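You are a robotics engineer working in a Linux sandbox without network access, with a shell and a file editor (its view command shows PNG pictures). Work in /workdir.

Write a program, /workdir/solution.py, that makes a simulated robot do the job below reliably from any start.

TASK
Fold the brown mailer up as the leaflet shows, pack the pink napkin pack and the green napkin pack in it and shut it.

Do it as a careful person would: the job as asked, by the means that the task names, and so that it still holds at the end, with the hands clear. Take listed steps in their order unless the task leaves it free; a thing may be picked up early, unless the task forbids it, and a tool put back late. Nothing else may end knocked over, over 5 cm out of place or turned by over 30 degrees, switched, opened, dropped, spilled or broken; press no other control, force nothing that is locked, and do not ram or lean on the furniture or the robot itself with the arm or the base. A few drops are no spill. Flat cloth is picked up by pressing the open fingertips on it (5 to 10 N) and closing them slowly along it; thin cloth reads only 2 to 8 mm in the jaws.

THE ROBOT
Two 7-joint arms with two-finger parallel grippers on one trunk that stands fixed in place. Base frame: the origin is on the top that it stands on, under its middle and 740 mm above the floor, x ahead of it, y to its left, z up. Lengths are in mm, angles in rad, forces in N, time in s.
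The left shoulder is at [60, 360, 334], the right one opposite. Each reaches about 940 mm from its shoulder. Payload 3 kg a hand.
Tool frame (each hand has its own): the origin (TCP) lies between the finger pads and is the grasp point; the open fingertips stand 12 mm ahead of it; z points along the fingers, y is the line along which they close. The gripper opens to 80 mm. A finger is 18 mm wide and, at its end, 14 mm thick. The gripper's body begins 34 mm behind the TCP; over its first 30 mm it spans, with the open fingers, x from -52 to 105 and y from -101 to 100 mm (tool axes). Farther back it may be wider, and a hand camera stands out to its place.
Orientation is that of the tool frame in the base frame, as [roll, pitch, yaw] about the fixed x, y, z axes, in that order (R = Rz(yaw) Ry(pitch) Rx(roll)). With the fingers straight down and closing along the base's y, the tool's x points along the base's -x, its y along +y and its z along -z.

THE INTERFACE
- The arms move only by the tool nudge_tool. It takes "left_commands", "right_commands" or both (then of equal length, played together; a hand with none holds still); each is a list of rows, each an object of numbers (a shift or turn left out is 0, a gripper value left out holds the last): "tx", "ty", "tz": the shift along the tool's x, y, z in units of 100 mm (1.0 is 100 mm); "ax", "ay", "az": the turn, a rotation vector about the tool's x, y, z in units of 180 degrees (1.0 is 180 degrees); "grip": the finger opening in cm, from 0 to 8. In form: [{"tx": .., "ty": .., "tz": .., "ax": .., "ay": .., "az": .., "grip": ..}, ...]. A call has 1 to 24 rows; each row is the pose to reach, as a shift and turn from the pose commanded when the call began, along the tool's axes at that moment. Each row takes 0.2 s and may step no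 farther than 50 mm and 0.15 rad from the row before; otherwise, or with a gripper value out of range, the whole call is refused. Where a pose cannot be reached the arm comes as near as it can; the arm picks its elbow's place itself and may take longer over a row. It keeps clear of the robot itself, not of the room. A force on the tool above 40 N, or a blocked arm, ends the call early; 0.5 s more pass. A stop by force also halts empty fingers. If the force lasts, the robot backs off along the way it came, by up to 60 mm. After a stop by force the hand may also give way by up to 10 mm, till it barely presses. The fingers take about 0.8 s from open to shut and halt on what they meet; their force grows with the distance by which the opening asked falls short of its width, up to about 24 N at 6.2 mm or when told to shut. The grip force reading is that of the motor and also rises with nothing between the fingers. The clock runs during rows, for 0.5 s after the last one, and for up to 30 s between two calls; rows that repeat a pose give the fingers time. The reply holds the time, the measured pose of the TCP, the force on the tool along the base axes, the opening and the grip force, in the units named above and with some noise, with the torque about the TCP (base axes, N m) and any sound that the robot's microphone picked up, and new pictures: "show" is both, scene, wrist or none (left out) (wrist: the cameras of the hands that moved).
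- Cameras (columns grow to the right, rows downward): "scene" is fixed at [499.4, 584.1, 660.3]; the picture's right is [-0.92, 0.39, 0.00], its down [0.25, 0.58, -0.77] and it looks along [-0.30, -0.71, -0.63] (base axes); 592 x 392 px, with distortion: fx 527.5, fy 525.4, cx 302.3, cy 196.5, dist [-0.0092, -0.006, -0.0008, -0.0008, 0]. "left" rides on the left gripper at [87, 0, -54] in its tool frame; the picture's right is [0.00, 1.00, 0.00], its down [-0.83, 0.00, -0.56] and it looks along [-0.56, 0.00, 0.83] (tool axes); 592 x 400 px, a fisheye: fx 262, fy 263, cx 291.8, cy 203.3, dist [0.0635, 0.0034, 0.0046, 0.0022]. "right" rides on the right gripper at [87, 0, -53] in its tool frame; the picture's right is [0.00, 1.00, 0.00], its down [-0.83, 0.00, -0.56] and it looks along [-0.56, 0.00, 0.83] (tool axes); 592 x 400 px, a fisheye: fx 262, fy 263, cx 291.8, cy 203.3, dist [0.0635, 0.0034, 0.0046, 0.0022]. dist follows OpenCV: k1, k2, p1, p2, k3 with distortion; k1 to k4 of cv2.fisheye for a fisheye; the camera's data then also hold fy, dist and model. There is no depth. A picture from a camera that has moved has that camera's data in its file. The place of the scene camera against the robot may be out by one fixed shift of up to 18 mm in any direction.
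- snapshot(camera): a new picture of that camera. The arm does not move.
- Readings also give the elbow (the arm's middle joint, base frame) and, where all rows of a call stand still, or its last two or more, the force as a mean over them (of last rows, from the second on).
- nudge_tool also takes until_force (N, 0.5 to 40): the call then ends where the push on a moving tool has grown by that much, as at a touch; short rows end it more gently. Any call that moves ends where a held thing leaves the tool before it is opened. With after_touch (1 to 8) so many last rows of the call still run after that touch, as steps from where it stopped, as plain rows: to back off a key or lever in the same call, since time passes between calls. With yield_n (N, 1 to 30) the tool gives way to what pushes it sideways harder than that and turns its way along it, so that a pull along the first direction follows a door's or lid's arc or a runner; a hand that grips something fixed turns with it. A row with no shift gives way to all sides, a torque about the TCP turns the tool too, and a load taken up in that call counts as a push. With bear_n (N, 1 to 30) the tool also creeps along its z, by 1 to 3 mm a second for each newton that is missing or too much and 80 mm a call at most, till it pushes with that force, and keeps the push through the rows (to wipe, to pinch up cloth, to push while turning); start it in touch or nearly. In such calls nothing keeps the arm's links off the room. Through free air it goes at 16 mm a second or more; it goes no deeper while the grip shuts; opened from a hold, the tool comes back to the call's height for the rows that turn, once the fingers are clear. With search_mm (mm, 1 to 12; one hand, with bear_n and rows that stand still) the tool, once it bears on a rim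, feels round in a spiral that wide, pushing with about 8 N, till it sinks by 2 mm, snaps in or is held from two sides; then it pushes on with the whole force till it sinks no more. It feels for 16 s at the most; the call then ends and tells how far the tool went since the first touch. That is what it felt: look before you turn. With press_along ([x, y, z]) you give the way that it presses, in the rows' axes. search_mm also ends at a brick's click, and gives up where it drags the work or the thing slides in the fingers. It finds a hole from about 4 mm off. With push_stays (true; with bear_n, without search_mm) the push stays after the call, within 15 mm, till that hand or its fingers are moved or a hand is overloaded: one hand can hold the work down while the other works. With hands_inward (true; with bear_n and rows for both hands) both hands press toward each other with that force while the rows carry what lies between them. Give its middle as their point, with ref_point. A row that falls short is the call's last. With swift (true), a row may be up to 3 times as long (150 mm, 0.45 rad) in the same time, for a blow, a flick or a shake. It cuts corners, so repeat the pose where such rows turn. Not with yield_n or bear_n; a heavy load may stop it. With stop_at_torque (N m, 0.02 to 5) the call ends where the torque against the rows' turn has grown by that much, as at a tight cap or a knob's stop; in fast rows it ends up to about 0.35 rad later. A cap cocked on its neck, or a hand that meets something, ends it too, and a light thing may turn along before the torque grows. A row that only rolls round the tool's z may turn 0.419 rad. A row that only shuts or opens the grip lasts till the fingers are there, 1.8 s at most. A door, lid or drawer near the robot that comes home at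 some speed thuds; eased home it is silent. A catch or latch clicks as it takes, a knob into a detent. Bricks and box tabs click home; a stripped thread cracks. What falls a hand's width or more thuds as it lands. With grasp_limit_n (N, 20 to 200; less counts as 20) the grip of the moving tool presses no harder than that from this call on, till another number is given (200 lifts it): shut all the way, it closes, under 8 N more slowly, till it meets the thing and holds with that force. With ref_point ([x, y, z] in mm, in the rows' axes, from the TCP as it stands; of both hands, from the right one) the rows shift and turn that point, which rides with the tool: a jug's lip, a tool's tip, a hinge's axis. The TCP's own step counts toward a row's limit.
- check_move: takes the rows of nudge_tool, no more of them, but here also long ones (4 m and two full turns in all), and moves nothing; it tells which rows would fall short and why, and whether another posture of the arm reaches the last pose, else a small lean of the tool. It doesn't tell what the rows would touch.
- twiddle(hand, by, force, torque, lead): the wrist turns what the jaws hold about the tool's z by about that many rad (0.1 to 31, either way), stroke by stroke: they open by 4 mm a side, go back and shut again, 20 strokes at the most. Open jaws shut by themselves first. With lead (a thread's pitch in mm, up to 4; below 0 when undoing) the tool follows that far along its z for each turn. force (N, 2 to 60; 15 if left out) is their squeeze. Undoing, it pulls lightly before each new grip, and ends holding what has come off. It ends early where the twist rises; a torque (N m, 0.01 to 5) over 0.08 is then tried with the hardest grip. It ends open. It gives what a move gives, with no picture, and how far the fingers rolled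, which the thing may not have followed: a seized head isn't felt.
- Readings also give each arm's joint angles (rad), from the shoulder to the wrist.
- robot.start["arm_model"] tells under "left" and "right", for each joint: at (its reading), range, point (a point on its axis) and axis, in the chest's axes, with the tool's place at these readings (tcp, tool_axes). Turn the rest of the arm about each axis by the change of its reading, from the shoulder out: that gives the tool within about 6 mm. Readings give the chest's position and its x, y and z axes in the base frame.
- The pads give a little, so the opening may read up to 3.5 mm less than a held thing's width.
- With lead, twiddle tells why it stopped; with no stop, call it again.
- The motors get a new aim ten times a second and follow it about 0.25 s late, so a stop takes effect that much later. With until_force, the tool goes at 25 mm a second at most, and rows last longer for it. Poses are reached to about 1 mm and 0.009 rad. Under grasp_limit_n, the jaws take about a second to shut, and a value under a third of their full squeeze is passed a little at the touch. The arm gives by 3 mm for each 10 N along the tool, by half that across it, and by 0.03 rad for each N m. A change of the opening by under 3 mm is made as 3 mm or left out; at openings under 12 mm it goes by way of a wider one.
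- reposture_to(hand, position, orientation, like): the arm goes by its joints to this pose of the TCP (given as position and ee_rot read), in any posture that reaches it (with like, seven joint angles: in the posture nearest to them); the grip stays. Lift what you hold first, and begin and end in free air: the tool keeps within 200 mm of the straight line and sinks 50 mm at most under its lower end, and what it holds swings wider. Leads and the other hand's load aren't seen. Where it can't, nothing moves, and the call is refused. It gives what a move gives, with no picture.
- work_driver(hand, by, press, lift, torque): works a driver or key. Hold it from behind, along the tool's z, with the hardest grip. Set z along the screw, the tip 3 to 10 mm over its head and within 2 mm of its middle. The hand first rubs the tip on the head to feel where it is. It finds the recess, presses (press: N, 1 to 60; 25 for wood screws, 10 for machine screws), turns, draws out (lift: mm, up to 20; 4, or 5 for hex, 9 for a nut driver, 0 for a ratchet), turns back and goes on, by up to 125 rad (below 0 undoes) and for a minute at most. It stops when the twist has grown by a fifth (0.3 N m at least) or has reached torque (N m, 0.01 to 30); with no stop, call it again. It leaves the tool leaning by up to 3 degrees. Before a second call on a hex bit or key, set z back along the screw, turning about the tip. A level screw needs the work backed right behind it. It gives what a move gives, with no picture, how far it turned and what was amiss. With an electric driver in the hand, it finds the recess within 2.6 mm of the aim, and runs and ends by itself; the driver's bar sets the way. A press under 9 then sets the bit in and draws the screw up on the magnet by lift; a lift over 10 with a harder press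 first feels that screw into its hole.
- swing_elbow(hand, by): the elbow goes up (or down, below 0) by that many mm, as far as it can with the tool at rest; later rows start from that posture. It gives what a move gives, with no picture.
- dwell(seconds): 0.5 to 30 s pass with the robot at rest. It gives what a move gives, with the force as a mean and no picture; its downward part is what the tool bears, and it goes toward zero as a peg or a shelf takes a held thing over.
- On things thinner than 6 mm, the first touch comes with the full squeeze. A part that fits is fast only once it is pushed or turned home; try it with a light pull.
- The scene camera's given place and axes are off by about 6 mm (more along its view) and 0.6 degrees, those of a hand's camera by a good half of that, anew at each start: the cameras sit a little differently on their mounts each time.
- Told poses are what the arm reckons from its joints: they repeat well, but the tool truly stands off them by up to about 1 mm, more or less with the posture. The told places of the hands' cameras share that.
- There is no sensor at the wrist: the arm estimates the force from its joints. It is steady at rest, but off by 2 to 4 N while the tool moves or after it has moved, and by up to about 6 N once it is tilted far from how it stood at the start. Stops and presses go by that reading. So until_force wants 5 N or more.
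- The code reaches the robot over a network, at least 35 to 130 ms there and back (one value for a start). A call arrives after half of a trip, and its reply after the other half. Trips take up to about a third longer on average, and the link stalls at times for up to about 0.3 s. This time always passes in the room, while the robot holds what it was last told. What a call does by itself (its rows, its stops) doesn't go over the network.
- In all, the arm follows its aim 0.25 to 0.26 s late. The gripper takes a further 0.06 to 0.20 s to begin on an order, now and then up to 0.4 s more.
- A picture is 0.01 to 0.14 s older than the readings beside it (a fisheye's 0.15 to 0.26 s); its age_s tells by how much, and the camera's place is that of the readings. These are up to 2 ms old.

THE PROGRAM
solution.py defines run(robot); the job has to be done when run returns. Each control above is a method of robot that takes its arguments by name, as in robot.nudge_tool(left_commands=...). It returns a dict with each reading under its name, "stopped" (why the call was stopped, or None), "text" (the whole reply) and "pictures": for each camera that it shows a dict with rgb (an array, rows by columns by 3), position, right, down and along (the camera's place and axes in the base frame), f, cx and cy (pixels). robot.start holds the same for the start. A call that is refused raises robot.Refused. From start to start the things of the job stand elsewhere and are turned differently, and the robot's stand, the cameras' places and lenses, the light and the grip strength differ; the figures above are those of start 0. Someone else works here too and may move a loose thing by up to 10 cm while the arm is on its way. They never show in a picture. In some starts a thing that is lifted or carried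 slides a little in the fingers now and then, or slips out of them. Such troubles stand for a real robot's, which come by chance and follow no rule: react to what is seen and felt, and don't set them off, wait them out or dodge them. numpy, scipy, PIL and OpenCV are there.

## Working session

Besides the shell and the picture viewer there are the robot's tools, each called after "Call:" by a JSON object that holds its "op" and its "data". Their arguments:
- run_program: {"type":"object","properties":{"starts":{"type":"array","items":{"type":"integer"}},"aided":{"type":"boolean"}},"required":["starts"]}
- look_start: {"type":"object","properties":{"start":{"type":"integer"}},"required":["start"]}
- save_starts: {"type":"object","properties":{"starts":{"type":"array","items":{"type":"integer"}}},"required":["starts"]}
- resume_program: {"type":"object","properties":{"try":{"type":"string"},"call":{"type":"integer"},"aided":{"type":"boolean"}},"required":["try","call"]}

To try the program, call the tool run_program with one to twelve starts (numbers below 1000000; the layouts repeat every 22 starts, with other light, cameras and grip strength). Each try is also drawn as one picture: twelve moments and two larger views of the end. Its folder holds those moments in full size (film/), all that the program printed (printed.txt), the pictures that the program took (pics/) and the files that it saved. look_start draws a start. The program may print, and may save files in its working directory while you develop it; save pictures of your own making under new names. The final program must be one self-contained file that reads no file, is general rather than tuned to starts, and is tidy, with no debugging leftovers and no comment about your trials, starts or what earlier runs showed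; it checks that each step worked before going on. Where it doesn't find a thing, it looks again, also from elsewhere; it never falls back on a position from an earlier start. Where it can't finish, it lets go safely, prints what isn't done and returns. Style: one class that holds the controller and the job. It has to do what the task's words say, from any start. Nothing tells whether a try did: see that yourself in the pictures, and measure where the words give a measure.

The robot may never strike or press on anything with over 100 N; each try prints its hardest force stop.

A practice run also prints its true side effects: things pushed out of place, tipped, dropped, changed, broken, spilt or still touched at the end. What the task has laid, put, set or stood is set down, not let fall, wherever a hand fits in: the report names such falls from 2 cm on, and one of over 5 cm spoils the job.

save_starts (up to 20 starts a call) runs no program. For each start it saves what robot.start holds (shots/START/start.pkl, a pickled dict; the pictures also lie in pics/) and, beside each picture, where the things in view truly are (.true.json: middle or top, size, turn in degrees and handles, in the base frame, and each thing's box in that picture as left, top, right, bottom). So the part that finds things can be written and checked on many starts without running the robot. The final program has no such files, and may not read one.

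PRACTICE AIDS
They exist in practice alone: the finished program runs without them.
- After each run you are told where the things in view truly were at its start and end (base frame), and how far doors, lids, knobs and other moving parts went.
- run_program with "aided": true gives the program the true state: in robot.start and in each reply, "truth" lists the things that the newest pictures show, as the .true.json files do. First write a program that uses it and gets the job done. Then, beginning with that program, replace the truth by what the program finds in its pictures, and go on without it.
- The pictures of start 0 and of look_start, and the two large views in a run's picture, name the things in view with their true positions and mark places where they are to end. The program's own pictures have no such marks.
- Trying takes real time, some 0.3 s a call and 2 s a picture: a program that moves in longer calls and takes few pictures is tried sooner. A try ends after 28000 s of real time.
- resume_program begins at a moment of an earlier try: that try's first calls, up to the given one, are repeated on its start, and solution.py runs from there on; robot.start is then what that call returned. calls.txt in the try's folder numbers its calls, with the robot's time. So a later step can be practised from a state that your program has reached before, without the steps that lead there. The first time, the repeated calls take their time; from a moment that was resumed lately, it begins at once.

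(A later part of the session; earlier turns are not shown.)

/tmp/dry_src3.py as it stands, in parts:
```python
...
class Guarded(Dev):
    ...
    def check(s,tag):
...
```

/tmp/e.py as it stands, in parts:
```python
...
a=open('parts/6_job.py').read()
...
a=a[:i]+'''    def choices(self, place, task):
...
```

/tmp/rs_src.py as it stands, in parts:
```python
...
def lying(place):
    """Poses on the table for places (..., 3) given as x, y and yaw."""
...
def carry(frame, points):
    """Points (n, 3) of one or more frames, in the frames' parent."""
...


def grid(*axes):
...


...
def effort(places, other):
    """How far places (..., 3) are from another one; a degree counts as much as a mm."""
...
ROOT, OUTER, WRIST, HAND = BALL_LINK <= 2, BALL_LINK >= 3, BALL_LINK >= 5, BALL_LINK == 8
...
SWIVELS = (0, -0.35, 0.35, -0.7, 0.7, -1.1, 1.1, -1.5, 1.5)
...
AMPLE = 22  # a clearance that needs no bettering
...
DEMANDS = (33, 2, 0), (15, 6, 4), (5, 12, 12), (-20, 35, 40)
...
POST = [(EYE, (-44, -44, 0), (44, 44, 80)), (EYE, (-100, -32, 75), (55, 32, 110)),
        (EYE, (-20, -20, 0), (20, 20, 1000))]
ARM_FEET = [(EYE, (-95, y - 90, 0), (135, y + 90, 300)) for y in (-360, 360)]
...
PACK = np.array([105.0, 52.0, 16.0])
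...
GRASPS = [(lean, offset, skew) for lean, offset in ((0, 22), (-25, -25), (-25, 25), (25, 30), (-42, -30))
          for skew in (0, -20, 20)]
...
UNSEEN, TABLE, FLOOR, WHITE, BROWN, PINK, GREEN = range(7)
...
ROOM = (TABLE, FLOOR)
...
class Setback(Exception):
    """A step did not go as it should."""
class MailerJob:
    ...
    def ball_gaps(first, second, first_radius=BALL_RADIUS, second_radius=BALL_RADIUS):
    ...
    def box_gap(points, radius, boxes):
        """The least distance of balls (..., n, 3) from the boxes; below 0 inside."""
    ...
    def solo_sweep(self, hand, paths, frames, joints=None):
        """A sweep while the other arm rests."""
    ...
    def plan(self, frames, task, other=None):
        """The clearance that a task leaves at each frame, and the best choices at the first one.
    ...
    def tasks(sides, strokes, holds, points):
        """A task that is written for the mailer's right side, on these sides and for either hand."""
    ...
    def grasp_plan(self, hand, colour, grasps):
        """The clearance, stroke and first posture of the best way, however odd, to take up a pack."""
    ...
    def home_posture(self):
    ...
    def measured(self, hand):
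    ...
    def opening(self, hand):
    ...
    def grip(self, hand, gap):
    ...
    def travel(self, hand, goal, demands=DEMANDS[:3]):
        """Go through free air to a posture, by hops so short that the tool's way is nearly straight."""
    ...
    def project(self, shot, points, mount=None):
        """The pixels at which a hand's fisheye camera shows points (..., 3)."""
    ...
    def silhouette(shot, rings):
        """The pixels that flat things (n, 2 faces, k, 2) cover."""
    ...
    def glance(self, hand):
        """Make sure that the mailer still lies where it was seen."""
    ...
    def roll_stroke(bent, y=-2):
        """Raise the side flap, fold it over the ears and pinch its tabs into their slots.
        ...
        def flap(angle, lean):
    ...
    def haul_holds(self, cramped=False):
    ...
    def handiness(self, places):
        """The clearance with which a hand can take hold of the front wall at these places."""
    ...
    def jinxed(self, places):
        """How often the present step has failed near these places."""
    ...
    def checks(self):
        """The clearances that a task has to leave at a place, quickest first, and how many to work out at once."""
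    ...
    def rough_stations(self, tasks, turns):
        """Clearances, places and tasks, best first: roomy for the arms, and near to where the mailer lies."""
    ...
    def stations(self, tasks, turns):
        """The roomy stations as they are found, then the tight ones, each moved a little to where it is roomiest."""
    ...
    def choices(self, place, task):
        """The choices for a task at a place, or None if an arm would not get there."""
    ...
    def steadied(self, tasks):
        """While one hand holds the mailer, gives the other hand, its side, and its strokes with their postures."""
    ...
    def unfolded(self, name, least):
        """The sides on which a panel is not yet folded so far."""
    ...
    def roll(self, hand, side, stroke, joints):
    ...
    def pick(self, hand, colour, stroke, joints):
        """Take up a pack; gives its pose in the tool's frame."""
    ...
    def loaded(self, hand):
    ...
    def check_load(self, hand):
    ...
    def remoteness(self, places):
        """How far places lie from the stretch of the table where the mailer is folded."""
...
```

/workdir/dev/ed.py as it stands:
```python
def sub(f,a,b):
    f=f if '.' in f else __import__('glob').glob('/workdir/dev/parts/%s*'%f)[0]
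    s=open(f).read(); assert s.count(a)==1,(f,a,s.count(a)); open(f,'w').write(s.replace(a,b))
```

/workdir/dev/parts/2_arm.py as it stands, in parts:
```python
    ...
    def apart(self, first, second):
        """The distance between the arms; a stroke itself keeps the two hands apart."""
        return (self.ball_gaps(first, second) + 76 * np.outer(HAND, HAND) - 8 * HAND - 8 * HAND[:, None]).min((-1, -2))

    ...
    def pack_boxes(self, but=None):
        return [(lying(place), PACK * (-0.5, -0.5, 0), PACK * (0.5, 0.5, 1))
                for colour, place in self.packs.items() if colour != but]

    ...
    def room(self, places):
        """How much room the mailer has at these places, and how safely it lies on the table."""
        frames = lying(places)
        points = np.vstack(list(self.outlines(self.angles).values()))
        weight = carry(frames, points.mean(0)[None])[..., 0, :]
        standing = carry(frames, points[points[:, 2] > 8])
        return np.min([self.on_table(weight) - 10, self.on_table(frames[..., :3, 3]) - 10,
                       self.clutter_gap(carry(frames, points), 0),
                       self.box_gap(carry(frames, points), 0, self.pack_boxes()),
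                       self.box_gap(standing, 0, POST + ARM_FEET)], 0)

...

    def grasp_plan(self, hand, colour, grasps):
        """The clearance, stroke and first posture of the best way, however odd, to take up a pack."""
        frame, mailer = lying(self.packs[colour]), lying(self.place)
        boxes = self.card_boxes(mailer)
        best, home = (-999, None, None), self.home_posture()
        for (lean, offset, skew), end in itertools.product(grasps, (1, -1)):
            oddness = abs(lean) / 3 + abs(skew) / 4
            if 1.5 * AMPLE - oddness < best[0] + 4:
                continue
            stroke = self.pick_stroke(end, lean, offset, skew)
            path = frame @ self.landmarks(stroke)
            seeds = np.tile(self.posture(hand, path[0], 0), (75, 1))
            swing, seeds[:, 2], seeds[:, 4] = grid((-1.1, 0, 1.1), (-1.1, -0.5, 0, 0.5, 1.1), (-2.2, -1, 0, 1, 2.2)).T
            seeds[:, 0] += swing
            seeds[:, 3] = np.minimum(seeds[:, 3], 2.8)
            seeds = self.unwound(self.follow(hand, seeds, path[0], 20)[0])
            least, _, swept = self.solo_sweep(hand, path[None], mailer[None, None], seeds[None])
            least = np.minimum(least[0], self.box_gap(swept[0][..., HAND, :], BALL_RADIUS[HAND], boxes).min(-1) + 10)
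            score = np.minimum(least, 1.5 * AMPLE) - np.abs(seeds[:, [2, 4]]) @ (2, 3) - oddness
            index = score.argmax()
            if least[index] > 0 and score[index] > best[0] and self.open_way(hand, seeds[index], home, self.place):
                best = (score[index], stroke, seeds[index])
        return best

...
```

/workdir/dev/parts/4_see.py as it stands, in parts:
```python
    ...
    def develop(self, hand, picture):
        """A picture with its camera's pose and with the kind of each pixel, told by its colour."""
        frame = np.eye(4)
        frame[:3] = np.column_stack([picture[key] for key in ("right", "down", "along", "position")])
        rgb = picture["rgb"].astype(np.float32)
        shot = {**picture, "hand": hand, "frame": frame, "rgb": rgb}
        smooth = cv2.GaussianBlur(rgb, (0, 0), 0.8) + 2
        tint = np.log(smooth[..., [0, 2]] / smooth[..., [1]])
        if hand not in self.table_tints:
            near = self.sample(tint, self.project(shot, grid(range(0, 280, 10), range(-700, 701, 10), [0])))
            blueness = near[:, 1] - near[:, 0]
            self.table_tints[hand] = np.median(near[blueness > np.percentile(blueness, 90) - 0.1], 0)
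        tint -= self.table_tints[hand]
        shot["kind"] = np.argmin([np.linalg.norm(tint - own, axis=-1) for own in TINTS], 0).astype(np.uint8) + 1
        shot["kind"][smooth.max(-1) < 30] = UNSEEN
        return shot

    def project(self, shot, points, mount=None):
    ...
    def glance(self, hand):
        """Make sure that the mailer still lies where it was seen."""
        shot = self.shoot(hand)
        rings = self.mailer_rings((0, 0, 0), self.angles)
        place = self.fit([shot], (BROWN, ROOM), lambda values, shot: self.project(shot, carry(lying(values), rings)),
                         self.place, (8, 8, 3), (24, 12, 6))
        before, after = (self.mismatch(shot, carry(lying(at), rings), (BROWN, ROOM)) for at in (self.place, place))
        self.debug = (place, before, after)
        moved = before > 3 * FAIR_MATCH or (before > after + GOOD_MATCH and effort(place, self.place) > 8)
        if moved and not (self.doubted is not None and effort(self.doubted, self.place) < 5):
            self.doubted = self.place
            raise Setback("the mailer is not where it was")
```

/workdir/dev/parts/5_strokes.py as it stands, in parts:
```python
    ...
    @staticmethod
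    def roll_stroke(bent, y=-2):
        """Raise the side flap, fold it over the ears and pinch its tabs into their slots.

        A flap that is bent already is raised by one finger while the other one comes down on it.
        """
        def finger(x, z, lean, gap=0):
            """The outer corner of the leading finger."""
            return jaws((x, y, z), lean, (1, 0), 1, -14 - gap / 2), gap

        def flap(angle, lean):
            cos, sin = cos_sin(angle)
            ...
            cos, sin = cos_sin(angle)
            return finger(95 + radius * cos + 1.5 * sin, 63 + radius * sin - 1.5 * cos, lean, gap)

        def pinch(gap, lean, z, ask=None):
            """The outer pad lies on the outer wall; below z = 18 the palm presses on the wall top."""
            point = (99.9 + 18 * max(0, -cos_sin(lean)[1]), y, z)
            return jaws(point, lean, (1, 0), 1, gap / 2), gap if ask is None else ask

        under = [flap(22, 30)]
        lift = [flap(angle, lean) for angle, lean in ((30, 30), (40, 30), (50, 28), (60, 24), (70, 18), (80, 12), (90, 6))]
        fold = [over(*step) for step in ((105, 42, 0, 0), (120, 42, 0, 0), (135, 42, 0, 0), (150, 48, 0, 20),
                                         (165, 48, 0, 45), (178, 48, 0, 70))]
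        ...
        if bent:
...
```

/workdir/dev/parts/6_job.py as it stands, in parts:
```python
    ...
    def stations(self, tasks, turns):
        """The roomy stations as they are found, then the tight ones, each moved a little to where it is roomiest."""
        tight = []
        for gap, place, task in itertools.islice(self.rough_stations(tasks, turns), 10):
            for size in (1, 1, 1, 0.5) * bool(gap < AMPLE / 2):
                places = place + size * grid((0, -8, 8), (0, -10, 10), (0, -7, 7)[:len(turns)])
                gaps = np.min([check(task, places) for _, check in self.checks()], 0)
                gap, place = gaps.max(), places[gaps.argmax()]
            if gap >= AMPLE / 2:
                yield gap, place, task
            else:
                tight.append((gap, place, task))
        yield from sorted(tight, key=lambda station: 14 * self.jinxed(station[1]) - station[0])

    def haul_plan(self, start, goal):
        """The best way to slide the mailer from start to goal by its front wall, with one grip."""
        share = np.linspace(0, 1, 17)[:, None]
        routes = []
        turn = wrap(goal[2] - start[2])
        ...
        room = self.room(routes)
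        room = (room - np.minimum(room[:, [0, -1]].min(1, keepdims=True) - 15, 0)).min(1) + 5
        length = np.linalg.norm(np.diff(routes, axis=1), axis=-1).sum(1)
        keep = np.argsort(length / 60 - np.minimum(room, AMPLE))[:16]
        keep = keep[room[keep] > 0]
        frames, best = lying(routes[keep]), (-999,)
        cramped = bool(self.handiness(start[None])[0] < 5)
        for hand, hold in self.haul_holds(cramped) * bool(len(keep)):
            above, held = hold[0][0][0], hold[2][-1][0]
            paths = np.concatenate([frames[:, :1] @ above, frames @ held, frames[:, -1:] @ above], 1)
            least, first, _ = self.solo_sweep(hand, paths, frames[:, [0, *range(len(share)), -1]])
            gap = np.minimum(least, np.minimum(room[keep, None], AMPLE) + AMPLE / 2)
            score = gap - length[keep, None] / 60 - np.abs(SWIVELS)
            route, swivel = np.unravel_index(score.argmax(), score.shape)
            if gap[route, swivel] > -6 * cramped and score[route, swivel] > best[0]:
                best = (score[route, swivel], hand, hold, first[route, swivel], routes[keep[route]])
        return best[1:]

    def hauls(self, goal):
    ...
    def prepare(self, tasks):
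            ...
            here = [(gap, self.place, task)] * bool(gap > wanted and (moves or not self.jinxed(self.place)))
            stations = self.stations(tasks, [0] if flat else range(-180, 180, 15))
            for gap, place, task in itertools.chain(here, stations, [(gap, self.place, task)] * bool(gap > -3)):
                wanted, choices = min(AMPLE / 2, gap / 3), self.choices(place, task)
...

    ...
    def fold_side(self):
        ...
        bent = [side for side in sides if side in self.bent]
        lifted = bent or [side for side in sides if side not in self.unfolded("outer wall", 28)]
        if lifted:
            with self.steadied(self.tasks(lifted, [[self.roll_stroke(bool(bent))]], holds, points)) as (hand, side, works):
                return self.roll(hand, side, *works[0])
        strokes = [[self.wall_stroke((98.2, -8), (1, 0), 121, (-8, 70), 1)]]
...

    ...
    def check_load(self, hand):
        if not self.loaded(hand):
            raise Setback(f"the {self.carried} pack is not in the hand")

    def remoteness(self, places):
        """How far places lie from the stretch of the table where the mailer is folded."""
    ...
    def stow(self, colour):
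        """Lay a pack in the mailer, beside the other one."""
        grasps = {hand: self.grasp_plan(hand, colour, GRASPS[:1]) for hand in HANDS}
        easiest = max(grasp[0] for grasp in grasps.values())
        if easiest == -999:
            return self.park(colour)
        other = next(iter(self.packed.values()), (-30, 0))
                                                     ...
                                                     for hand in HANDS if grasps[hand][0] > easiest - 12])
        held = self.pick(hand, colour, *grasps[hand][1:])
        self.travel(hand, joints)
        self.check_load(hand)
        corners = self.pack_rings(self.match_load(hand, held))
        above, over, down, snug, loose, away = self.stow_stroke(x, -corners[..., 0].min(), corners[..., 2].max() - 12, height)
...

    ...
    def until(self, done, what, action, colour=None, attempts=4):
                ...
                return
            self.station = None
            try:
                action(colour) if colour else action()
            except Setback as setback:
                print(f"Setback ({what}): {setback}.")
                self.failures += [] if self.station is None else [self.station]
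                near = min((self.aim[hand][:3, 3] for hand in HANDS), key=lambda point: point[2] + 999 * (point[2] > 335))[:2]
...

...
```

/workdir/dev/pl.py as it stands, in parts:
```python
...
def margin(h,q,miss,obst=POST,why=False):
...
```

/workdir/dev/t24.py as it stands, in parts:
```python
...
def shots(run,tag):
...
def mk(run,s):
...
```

```bash
cd /workdir/dev; python3 - <<'P'
from ed import sub
# a. the hand's own body
sub('4','''        shot["kind"][smooth.max(-1) < 30] = UNSEEN
        return shot
''','''        own = self.silhouette(shot, self.project(shot, self.hand_rings(hand))) & np.isin(shot["kind"], ROOM)
        shot["kind"][(smooth.max(-1) < 30) | (own > 0)] = UNSEEN
        return shot

    def hand_rings(self, hand):
        """What a hand hides from its own camera."""
        pad = self.opening(hand) / 2
        half = [(0, -120), (150, -120), (150, -25), (pad + 40, -25), (pad + 18, 15), (pad - 2, 15), (pad - 2, -25), (0, -25)]
        rings = np.array([self.rings(np.multiply(half, (sign, 1)), 1) for sign in (1, -1)])
        return carry(self.measured(hand), np.roll(rings + (0, 0, 11), 1, -1))
''')
# b.
sub('4','''            self.doubted = self.place
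''','''            self.doubted, self.station = self.place, None
''')
sub('6','''        held = self.pick(hand, colour, *grasps[hand][1:])
        self.travel(hand, joints)
        self.check_load(hand)
''','''        self.station = None
        held = self.pick(hand, colour, *grasps[hand][1:])
        self.station = self.place
        self.travel(hand, joints)
        self.check_load(hand)
''')
sub('6','''        if not self.loaded(hand):
            raise Setback(f"the {self.carried} pack is not in the hand")
''','''        if not self.loaded(hand):
            self.station = None
            raise Setback(f"the {self.carried} pack is not in the hand")
''')
# c.
sub('6','''        """The roomy stations as they are found, then the tight ones, each moved a little to where it is roomiest."""
        tight = []
        for gap, place, task in itertools.islice(self.rough_stations(tasks, turns), 10):
            for size in (1, 1, 1, 0.5) * bool(gap < AMPLE / 2):
                places = place + size * grid((0, -8, 8), (0, -10, 10), (0, -7, 7)[:len(turns)])
                gaps = np.min([check(task, places) for _, check in self.checks()], 0)
                gap, place = gaps.max(), places[gaps.argmax()]
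            if gap >= AMPLE / 2:
                yield gap, place, task
            else:
                tight.append((gap, place, task))
        yield from sorted(tight, key=lambda station: 14 * self.jinxed(station[1]) - station[0])
''','''        """The stations that both arms get to; the tight and the remote ones are weighed against each other first."""
        def worth(gap, place, _):
            return gap - self.remoteness(place) / 40 - 14 * self.jinxed(place)

        found = []
        for gap, place, task in itertools.islice(self.rough_stations(tasks, turns), 24):
            if self.choices(place, task):
                polished = self.polished(place, task, turns) if gap < AMPLE / 2 else None
                found.append(polished if polished and self.choices(polished[1], task) else (gap, place, task))
                if len(found) == 4 or worth(*found[-1]) > 8:
                    yield from sorted(found, key=lambda station: -worth(*station))
                    found = []
        yield from sorted(found, key=lambda station: -worth(*station))

    def polished(self, place, task, turns):
        """The roomiest station close to a place."""
        for size in (1, 1, 1, 0.5):
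            places = place + size * grid((0, -8, 8), (0, -10, 10), (0, -7, 7)[:len(turns)])
            gaps = np.min([check(task, places) for _, check in self.checks()], 0)
            place = places[gaps.argmax()]
        return gaps.max(), place, task
''')
sub('6','''            stations = self.stations(tasks, [0] if flat else range(-180, 180, 15))
''','''            stations = itertools.islice(self.stations(tasks, [0] if flat else range(-180, 180, 15)), 8)
''')
# d.
sub('2','''        return [(lying(place), PACK * (-0.5, -0.5, 0), PACK * (0.5, 0.5, 1))
''','''        return [(lying(place), PACK * (-0.5, -0.5, -9), PACK * (0.5, 0.5, 1))
''')
sub('2','''                       self.box_gap(standing, 0, POST + ARM_FEET)], 0)''','''                       self.box_gap(standing, 0, POST), self.box_gap(standing, 10, ARM_FEET)], 0)''')
sub('6','''    def haul_plan(self, start, goal):
        """The best way to slide the mailer from start to goal by its front wall, with one grip."""
        share = np.linspace(0, 1, 17)[:, None]
''','''    def slides(self, start, goal):
        """Routes for the mailer from start to goal, best first, with their room and length."""
        share = np.linspace(0, 1, 33)[:, None]
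''')
sub('6','''        room = (room - np.minimum(room[:, [0, -1]].min(1, keepdims=True) - 15, 0)).min(1) + 5
        length = np.linalg.norm(np.diff(routes, axis=1), axis=-1).sum(1)
        keep = np.argsort(length / 60 - np.minimum(room, AMPLE))[:16]
        keep = keep[room[keep] > 0]
        frames, best = lying(routes[keep]), (-999,)
        cramped = bool(self.handiness(start[None])[0] < 5)
        for hand, hold in self.haul_holds(cramped) * bool(len(keep)):
            above, held = hold[0][0][0], hold[2][-1][0]
            paths = np.concatenate([frames[:, :1] @ above, frames @ held, frames[:, -1:] @ above], 1)
            least, first, _ = self.solo_sweep(hand, paths, frames[:, [0, *range(len(share)), -1]])
            gap = np.minimum(least, np.minimum(room[keep, None], AMPLE) + AMPLE / 2)
            score = gap - length[keep, None] / 60 - np.abs(SWIVELS)
            route, swivel = np.unravel_index(score.argmax(), score.shape)
            if gap[route, swivel] > -6 * cramped and score[route, swivel] > best[0]:
                best = (score[route, swivel], hand, hold, first[route, swivel], routes[keep[route]])
        return best[1:]
''','''        at_ends, room = room[0, [0, -1]].min(), room.min(1)
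        free = room > min(at_ends, 0) - 4
        room = np.minimum(room - min(at_ends - 15, 0) + 5, AMPLE)
        length = np.linalg.norm(np.diff(routes, axis=1), axis=-1).sum(1)
        keep = np.flatnonzero(free)[np.argsort((length / 60 - room)[free])[:16]]
        return routes[keep, ::2], room[keep], length[keep]

    def haul_plan(self, start, goal):
        """The best way to slide the mailer from start to goal by its front wall, with one grip."""
        routes, room, length = self.slides(start, goal)
        frames, plans, home = lying(routes), [], self.home_posture()
        cramped = bool(self.handiness(start[None])[0] < 5)
        for hand, hold in self.haul_holds(cramped) * bool(len(routes)):
            above, held = hold[0][0][0], hold[2][-1][0]
            paths = np.concatenate([frames[:, :1] @ above, frames @ held, frames[:, -1:] @ above], 1)
            least, first, _ = self.solo_sweep(hand, paths, frames[:, [0, *range(routes.shape[1]), -1]])
            gap = np.minimum(least, room[:, None] + AMPLE / 2)
            score = gap - length[:, None] / 60 - np.abs(SWIVELS)
            route, swivel = np.unravel_index(score.argmax(), score.shape)
            if gap[route, swivel] > -6 * cramped:
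                plans.append((score[route, swivel], hand, hold, first[route, swivel], routes[route]))
        for _, hand, hold, joints, route in sorted(plans, key=lambda plan: -plan[0])[:3]:
            if self.route(hand, home, joints, home, start, DEMANDS[:3]) is not None:
                return hand, hold, joints, route
        return None
''')
# e.
sub('2','''        return (self.ball_gaps(first, second) + 76 * np.outer(HAND, HAND) - 8 * HAND - 8 * HAND[:, None]).min((-1, -2))''',
'''        margin = 8 * (HAND | ROOT)
        return (self.ball_gaps(first, second) + 76 * np.outer(HAND, HAND) - margin - margin[:, None]).min((-1, -2))''')
# f.
sub('5','''    def roll_stroke(bent, y=-2):
        """Raise the side flap, fold it over the ears and pinch its tabs into their slots.
''','''    def roll_stroke(lifted, bent, y=-2):
        """Raise a side flap that is lifted so far, fold it over the ears and pinch its tabs into their slots.
''')
sub('5','''        under = [flap(22, 30)]
''','''        under = [flap(np.clip(lifted - 10, 8, 22), 30)]
''')
sub('6','''        lifted = bent or [side for side in sides if side not in self.unfolded("outer wall", 28)]
        if lifted:
            with self.steadied(self.tasks(lifted, [[self.roll_stroke(bool(bent))]], holds, points)) as (hand, side, works):
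''','''        lifted = bent or [side for side in sides if side not in self.unfolded("outer wall", 15)]
        if lifted:
            stroke = self.roll_stroke(min(self.angles[f"{side} outer wall"] for side in lifted), bool(bent))
            with self.steadied(self.tasks(lifted, [[stroke]], holds, points)) as (hand, side, works):
''')
# h.
sub('2','''    def grasp_plan(self, hand, colour, grasps):
        """The clearance, stroke and first posture of the best way, however odd, to take up a pack."""
''','''    def grasp_plan(self, hand, colour, grasps, twist=3):
        """The ease, stroke and first posture of the best way to take up a pack, with the forearm twisted so far."""
''')
sub('2','''            score = np.minimum(least, 1.5 * AMPLE) - np.abs(seeds[:, [2, 4]]) @ (2, 3) - oddness
''','''            least[(seeds[:, 0] > 2.2) | (np.abs(seeds[:, 4]) > twist)] = -999
            score = np.minimum(least, 1.5 * AMPLE) - np.abs(seeds[:, [2, 4]]) @ (2, 3) - oddness
''')
sub('2','''            if least[index] > 0 and score''','''            if least[index] > -4 and score''')
sub('6','''self.grasp_plan(hand, colour, GRASPS[:1]) for''','''self.grasp_plan(hand, colour, GRASPS[:1], 1.7) for''')
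sub('6','''        if easiest == -999:
''','''        if easiest < 0:
''')
P
sed -i 's/        s.__dict__.update(s\[.state.\])//' t24.py; python3 t34.py; cat > t38.py <<'P'
from t24 import *
import sys
for run in sys.argv[1:]:
    o=[]
    for s in shots(run,'glance'):
        j,shot=mk(run,s); j.shoot=lambda h:shot; j.doubted=None; bad=''
        try: j.glance(s['hand'])
        except Setback: bad='!'
        t=s['state']['truth']['brown mailer']; e=effort(np.array([*t['centre'][:2],t['yaw']]),j.place)
        if j.debug[1]>.03 or bad: o.append('%d:%.3f%s(%.0f)'%(s['n'],j.debug[1],bad,e))
    print(run,*o,flush=True)
P
export OMP_NUM_THREADS=1; python3 t38.py 063_start{79,83,69,78,82,75} > /tmp/a.txt & python3 t38.py 063_start{66,68,70,71,73,74} > /tmp/b.txt; wait; cat /tmp/a.txt /tmp/b.txt
```

```text
063_start79 179:0.024!(1) 704:0.038(3)
063_start83 690:0.032(2)
063_start69
063_start78
063_start82 508:0.165!(36)
063_start75
063_start66
063_start68
063_start70
063_start71
063_start73
063_start74
```

View /workdir/v/a.png

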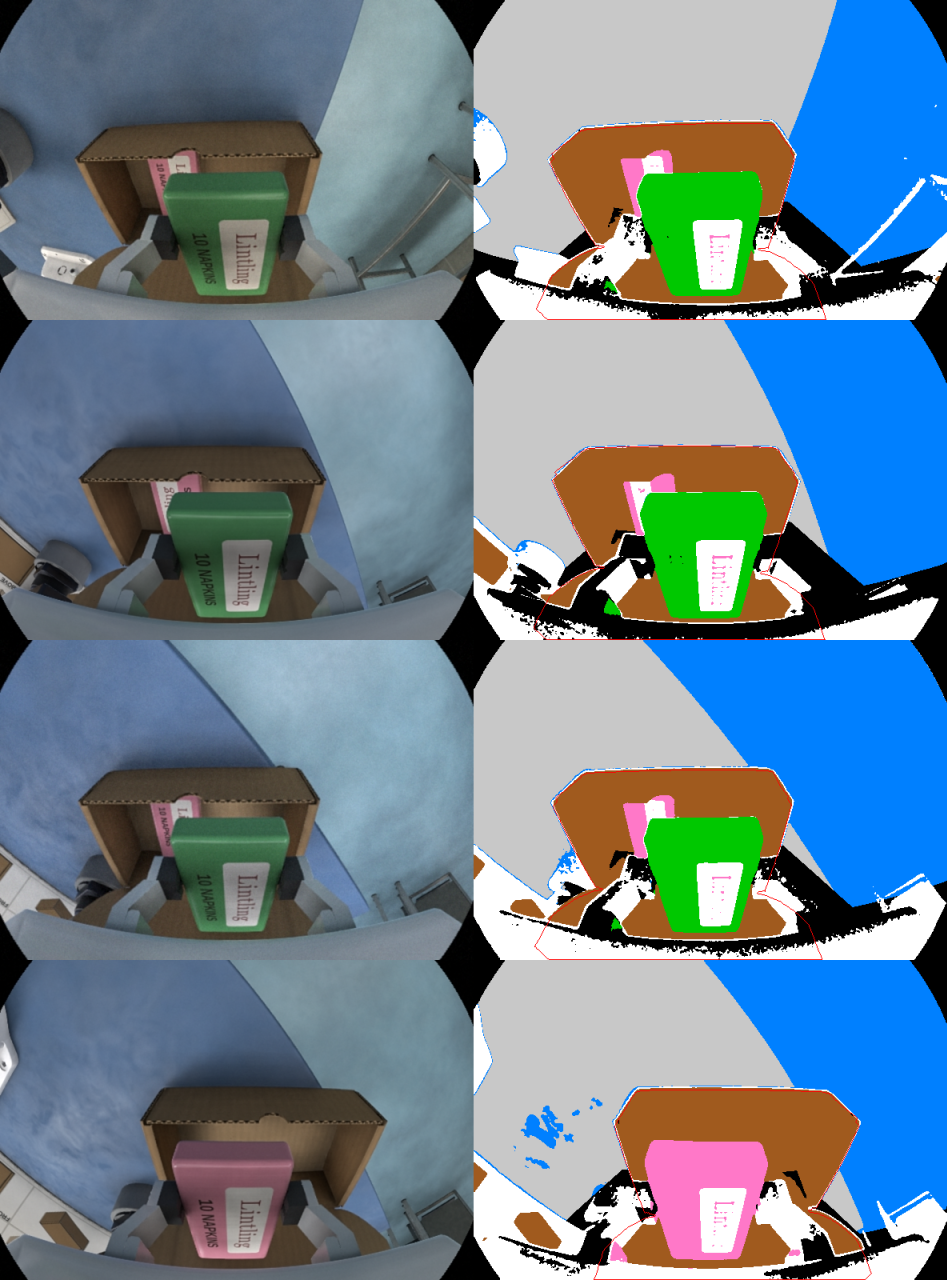

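```bash
cd /workdir/dev; ls; wc -l parts/*; cat parts/1_head.py; cat dryall.sh drysum.sh mk.sh
```

```text
cam.py
ck
dbg.py
dl.py
dry.py
dryall.sh
dryjob.py
drysum.sh
e1.py
e10.py
e11.py
e12.py
e13.py
e14.py
e15.py
e16.py
e2.py
e3.py
e4.py
e5.py
e6.py
e7.py
e8.py
e9.py
ed.py
geo.py
hh.py
kin.py
lib0.py
lock.py
log.pkl
mk.sh
mock.py
mont.py
old
parts
pl.py
rd.py
rs.py
t1.py
t10.py
t11.py
t12.py
t13.py
t14.py
t15.py
t16.py
t17.py
t18.py
t19.py
t2.py
t20.py
t21.py
t22.py
t23.py
t24.py
t25.py
t26.py
t27.py
t28.py
t29.py
t3.py
t30.py
t31.py
t32.py
t33.py
t34.py
t35.py
t36.py
t37.py
t38.py
t4.py
t5.py
t6.py
t7.py
t8.py
t9.py
vt.py
x1.py
x10_pry.py
x11.py
x2.py
x3.py
x4.py
x5.py
x6.py
x7.py
x8.py
x9.py
  249 parts/1_head.py
  279 parts/2_arm.py
  163 parts/3_move.py
  329 parts/4_see.py
  198 parts/5_strokes.py
  578 parts/6_job.py
 1796 total
"""Fold a roll-end mailer, pack two napkin packs in it and shut it, with two arms.

Lengths are in mm, joint angles in rad and all other angles in degrees. Poses are 4 x 4
matrices. The mailer's frame lies under the middle of its base, y towards the lid, z up.
A stroke is a list of legs, and a leg is a list of (tool pose, finger opening).
"""
import itertools
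from collections import namedtuple
from contextlib import contextmanager, suppress

import cv2
import numpy as np
from scipy.ndimage import map_coordinates
from scipy.optimize import least_squares
from scipy.sparse.csgraph import dijkstra
from scipy.spatial.transform import Rotation

HANDS = ("left", "right")
OTHER = {"left": "right", "right": "left"}
SIDES = {"left": -1, "right": 1}
UP = np.array([0.0, 0.0, 1.0])
EYE = np.eye(4)
FLIP_X = np.diag([-1.0, 1, 1, 1])
FLIP_Y = np.diag([1.0, -1, 1, 1])


def unit(vector):
    vector = np.asarray(vector, float)
    return vector / np.linalg.norm(vector, axis=-1, keepdims=True)


def cos_sin(angle):
    return np.cos(np.radians(angle)), np.sin(np.radians(angle))


def pose(point=(0, 0, 0), turn=(0, 0, 0)):
    """The pose with this origin and rotation vector."""
    result = np.eye(4)
    result[:3, :3] = cv2.Rodrigues(np.radians(np.array(turn, float)))[0]
    result[:3, 3] = point
    return result


def about(point, turn):
    """A turn about an axis through a point."""
    return pose(point, turn) @ pose(np.negative(point))


def lying(place):
    """Poses on the table for places (..., 3) given as x, y and yaw."""
    place = np.asarray(place, float)
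    cos, sin = cos_sin(place[..., 2])
    result = np.tile(EYE, place.shape[:-1] + (1, 1))
    result[..., 0, 0] = result[..., 1, 1] = cos
    result[..., 1, 0], result[..., 0, 1] = sin, -sin
    result[..., :2, 3] = place[..., :2]
    return result


def carry(frame, points):
    """Points (n, 3) of one or more frames, in the frames' parent."""
    return points @ frame[..., :3, :3].swapaxes(-1, -2) + frame[..., None, :3, 3]


def grid(*axes):
    return np.array(list(itertools.product(*axes)), float)


def wrap(angle):
    return (angle + 180) % 360 - 180


def effort(places, other):
    """How far places (..., 3) are from another one; a degree counts as much as a mm."""
    return np.linalg.norm((places - other)[..., :2], axis=-1) + np.abs(wrap(places[..., 2] - other[2]))


def tool(tip, along, camera):
    """The tool pose with the middle of the fingertips at tip."""
    along = unit(along)
    camera = unit(camera - along * (along @ camera))
    result = np.eye(4)
    result[:3] = np.column_stack([camera, np.cross(along, camera), along, tip - 12 * along])
    return result


def jaws(point, lean, toward, camera, across=0):
    """A hand that closes along toward and leans that way; point lies across from its tips' middle."""
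    toward = np.array([*toward, 0.0])
    cos, sin = cos_sin(lean)
    tip = np.asarray(point) - across * (cos * toward - sin * UP)
    return tool(tip, -sin * toward - cos * UP, camera * np.cross(toward, UP))


def tipped(point, lean, toward):
    """A hand that has its camera on the side toward and leans that way."""
    toward = np.array([*toward, 0.0])
    cos, sin = cos_sin(lean)
    return tool(np.asarray(point, float), -sin * toward - cos * UP, toward)


def shifted(leg, x=0, y=0, z=0, gap=None):
    """A leg of one pose: the last pose of leg, shifted."""
    return [(pose((x, y, z)) @ leg[-1][0], leg[-1][1] if gap is None else gap)]


def mirrored(stroke, side):
    """A stroke written for the mailer's right side, on the given side."""
    return [[(FLIP_X @ aim @ FLIP_Y if side < 0 else aim, gap) for aim, gap in leg] for leg in stroke]


def distance(first, second):
    """The shift and the turn between two poses."""
    cos = (np.trace(first[:3, :3].T @ second[:3, :3]) - 1) / 2
    return np.linalg.norm(second[:3, 3] - first[:3, 3]), np.degrees(np.arccos(np.clip(cos, -1, 1)))


def between(first, second, step, turn):
    """Evenly spaced poses after first, up to second."""
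    count = int(max(1, np.ceil(np.max(np.divide(distance(first, second), (step, turn))))))
    swing = Rotation.from_matrix(first[:3, :3].T @ second[:3, :3]).as_rotvec(degrees=True)
    shift = second[:3, 3] - first[:3, 3]
    return [pose(shift * share) @ first @ pose(turn=swing * share)
            for share in np.arange(1, count + 1) / count]


# The right arm (the left one is its mirror image): joints, and balls that stand for its links.
SHOULDER = np.array([60.0, -360.0, 0.0])
LOWEST = np.array([-2.862, -1.728, -2.862, 0.72, -2.862, -0.576, -3.648])
HIGHEST = np.array([2.862, 1.728, 2.862, 3.037, 2.862, 3.124, 2.077])
JOINT_SIGN = np.array([1.0, 1, 1, -1, 1, -1, 1])
JOINT_ZERO = np.array([0, 0, 0, 0, 0, np.pi, np.pi / 4])
LINKS = [pose(turn=(twist, 0, 0)) @ pose((length, 0, offset)) for length, twist, offset in (
    (0, 0, 334), (0, -90, 0), (0, 90, 316), (82.5, 90, 0), (-82.5, -90, 384), (0, 90, 0), (88, 90, 0))]
FLANGE = pose((0, 0, 207.2), (0, 0, 135))
BALLS = np.array([  # link, x, y, z, radius
    (0, 0, 0, 30, 80), (0, 0, 0, 110, 62), (0, -90, 0, 20, 85),
    (1, 0, 0, -150, 57), (1, 0, -40, -75, 62), (1, 0, -75, 0, 66),
    (2, 0, 0, 0, 60), (2, 0, 0, 75, 66), (2, 0, -75, 40, 62), (2, 0, -170, 0, 57),
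    (3, 0, 0, -90, 57), (3, 41, 30, -45, 62), (3, 82, 60, 0, 64),
    (4, 0, 0, 60, 64), (4, -41, 55, 30, 62), (4, -82, 115, 0, 57),
    (5, 0, 10, -215, 57), (5, 0, 45, -165, 44), (5, 0, 76, -120, 35), (5, 0, 95, -70, 38),
    (5, 0, 70, 0, 54), (5, 0, 97, -5, 50),
    (6, 0, 0, 5, 57), (6, 44, 15, 0, 54), (6, 88, -15, 0, 50), (6, 88, 45, 0, 51),
    (7, 0, 0, 78, 49), (7, 55, 55, 84, 24),
    (8, 0, 0, -70, 38), (8, 0, 36, -70, 38), (8, 0, -36, -70, 38), (8, 0, 70, -58, 34),
    (8, 0, -70, -58, 34), (8, 0, 72, -80, 34), (8, 0, -72, -80, 34), (8, -40, 0, -70, 26),
    (8, 94, 0, -70, 21), (8, 62, 0, -84, 15), (8, 0, 0, -10, 24),
    (8, 0, 45, -8, 22), (8, 0, -45, -8, 22)], float)
BALL_LINK, BALL_RADIUS = BALLS[:, 0].astype(int), BALLS[:, 4]
BALL_CENTRE = np.column_stack([BALLS[:, 1:4], np.ones(len(BALLS))])
ROOT, OUTER, WRIST, HAND = BALL_LINK <= 2, BALL_LINK >= 3, BALL_LINK >= 5, BALL_LINK == 8
SWINGING = OUTER & (np.arange(len(BALLS)) < 24)  # the balls whose place a tool pose leaves open
SWIVELS = (0, -0.35, 0.35, -0.7, 0.7, -1.1, 1.1, -1.5, 1.5)
HOME = tipped((170, -750, 330), 0, (-1, 0))
LENS = np.array([87.0, 0.0, -54.0])  # a hand's camera, in the tool's frame
AMPLE = 22  # a clearance that needs no bettering
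# The clearances that a way should keep, how much less at its ends, and what a hop costs that keeps no more.
DEMANDS = (33, 2, 0), (15, 6, 4), (5, 12, 12), (-20, 35, 40)
TALLEST = 270  # nothing on the table is taller
JUT = 20  # a fingertip gets under card that juts this far over the table's edge
INLAND = [(0, 0, 55)]  # the middle of the folded mailer keeps this far from the table's edge
BACKED = [(-70, -59, 20)]  # the table lies under the hand that holds the front wall
LID_HOLDS = (-8, 16, -1), (-5, 22, 1), (-20, 12, 1), (-45, 0, 1)  # holds on the front wall that clear the wings

# Obstacles are boxes: frame, lowest corner, highest corner.
POST = [(EYE, (-44, -44, 0), (44, 44, 80)), (EYE, (-100, -32, 75), (55, 32, 110)),
        (EYE, (-20, -20, 0), (20, 20, 1000))]
ARM_FEET = [(EYE, (-95, y - 90, 0), (135, y + 90, 300)) for y in (-360, 360)]

# The mailer's blank: for each panel its parent, a point and the axis of its crease, and its outline.
CARD = 3.0
PANELS = {
    "base": (None, None, None, [(-98.2, -59), (98.2, -59), (98.2, 59), (-98.2, 59)]),
    "front wall": ("base", (0, -59), (-1, 0), [(-94.8, -116.7), (94.8, -116.7), (94.8, -59), (-94.8, -59)]),
    "back wall": ("base", (0, 59), (1, 0), [(-94.8, 59), (94.8, 59), (94.8, 117.7), (-94.8, 117.7)]),
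    "lid": ("back wall", (0, 117.7), (1, 0), [(-86, 117.7), (86, 117.7), (86, 232.3), (-86, 232.3)]),
    "tuck": ("lid", (0, 232.3), (1, 0), [(80.5, 232.3), (80.5, 264), (75, 278), (61, 283.3),
                                         (-61, 283.3), (-75, 278), (-80.5, 264), (-80.5, 232.3)])}
EAR = [(94.8, 61.5), (145, 61.5), (148, 64.5), (148, 98), (124, 112), (94.8, 114)]
SIDE_PANELS = {
    "front ear": ("front wall", [(x, -y) for x, y in EAR]),
    "back ear": ("back wall", EAR),
    "outer wall": ("base", [(98.2, -59.3), (157.3, -59.3), (157.3, 59.3), (98.2, 59.3)]),
    "wall top": ("{} outer wall", [(157.3, -55), (164.2, -55), (164.2, 55), (157.3, 55)]),
    "inner wall": ("{} wall top", [(164.2, -55), (219.5, -52.5), (219.5, 52.5), (164.2, 55)]),
    "wing": ("lid", [(86, 121), (98, 125), (113, 136), (126, 152), (134.5, 168), (134.5, 206), (86, 224)])}
PANELS.update({
    f"{side} {name}": (parent.format(side), (sign * outline[0][0], 0), (0, -sign),
                       [(sign * x, y) for x, y in outline])
    for side, sign in SIDES.items() for name, (parent, outline) in SIDE_PANELS.items()})
LID, TUCK = 114.6, 51.7  # their lengths
SET = 0.595  # the share of its widest fold that a crease keeps
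EAR_SET = 70  # an ear folded less than this is in the side wall's way
WING_SET = 83  # a wing folded less than this lands on the side wall
PACK = np.array([105.0, 52.0, 16.0])
PINCH = 48  # the opening that holds a pack without crushing it
GRASPS = [(lean, offset, skew) for lean, offset in ((0, 22), (-25, -25), (-25, 25), (25, 30), (-42, -30))
          for skew in (0, -20, 20)]
COLOURS = ("pink", "green")

# The kinds of pixels, and their tints: log(red / green) and log(blue / green), less the table's.
UNSEEN, TABLE, FLOOR, WHITE, BROWN, PINK, GREEN = range(7)
TINTS = np.array([(0, 0), (0.04, -0.175), (0.19, -0.23), (0.39, -0.5), (0.48, -0.13), (-0.12, -0.45)], np.float32)
ROOM = (TABLE, FLOOR)
FRINGE = 0.8  # a thing's colour spreads by so many pixels past its edge
GOOD_MATCH, FAIR_MATCH = 0.012, 0.06  # shares of a silhouette that a picture may belie
OVERVIEWS = ((70, -600), 180, -4, 450), ((260, -150), 180, 6, 480)  # target, bearing, tilt, distance
CELL = 2  # the map of the table's plane
MAP = np.stack(np.meshgrid(np.arange(-600, 900, CELL), np.arange(-1100, 1100, CELL), 0, indexing="ij"), -1)[:, :, 0]


# A task: the working hand, the ways to make each of its strokes, the ways in which the other hand may
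# hold the mailer meanwhile (none: it rests), the points of the mailer (x, y, how far) that have to lie
# so far inside the table's edge (below 0: outside of it), and the side of the mailer that is worked on.
Task = namedtuple("Task", "hand strokes holds points side", defaults=((), (), None))


class Setback(Exception):
    """A step did not go as it should."""


class MailerJob:
    """The controller and the job."""

    def __init__(self, robot):
        self.robot = robot
        self.reading = dict(robot.start)
        self.aim = {hand: self.measured(hand) for hand in HANDS}
        self.place = None
        self.angles = dict.fromkeys(PANELS, 0.0)
        self.packs = {}
        self.carried = self.grasp = None
        self.holds = {}
        self.doubted = self.station = None
        self.failures = []
        self.clicks = 0
        self.bent, self.locked = set(), set()
        self.shut = False
        self.chance = np.random.default_rng(0)
        self.blank_rings = np.array([self.rings(outline, CARD) for *_, outline in PANELS.values()])
        self.table_tints = {}
        self.mounts = dict.fromkeys(HANDS, EYE)
        # Until it has been surveyed, the table counts as endless and as covered with tall things.
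        self.table = np.array([(1.0, 0.0, 9999.0)])
        self.clutter = np.full(MAP.shape[:2], -999.0)
        self.seen_angles = dict(self.angles)
        self.packed = {}

#!/bin/bash
# dryall.sh "layouts" [opts]
L=$1; shift
for l in $L; do echo $l; done | xargs -P 2 -I{} sh -c "OMP_NUM_THREADS=1 OPENBLAS_NUM_THREADS=1 timeout 1500 python3 -u /workdir/dev/dry.py {} $* > /tmp/d{}.txt 2>&1"
#!/bin/bash
for l in $1; do echo "#$l hauls $(grep -c ^haul /tmp/d$l.txt) drags $(grep -c ^drag /tmp/d$l.txt) picks $(grep -c ^pick /tmp/d$l.txt) gaps $(grep ^prepared /tmp/d$l.txt | awk '{printf "%s ",$NF}') $(grep '== end' /tmp/d$l.txt | cut -c8-)"; grep -h "Setback\|NOT DONE\|Error\|!!" /tmp/d$l.txt | cut -c1-130 | awk '!s[$0]++' | head -${2:-4}; done
#!/bin/bash
cd /workdir/dev; cat parts/*.py dbg.py $1 > ../solution.py
python3 - $2 $3 >> ../solution.py <<'P'
import sys,pickle,glob,base64,zlib
st=None
if len(sys.argv)>2:
    L=pickle.load(open(glob.glob('/workdir/runs/%s/state.pkl'%(sys.argv[1] if '_' in sys.argv[1] else sys.argv[1]+'_*'))[0],'rb')); st=[r['state'] for r in L if r['state']['n']==int(sys.argv[2])][-1]
print('STATE=%r'%(st and base64.b64encode(zlib.compress(pickle.dumps(st)))))
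P
```

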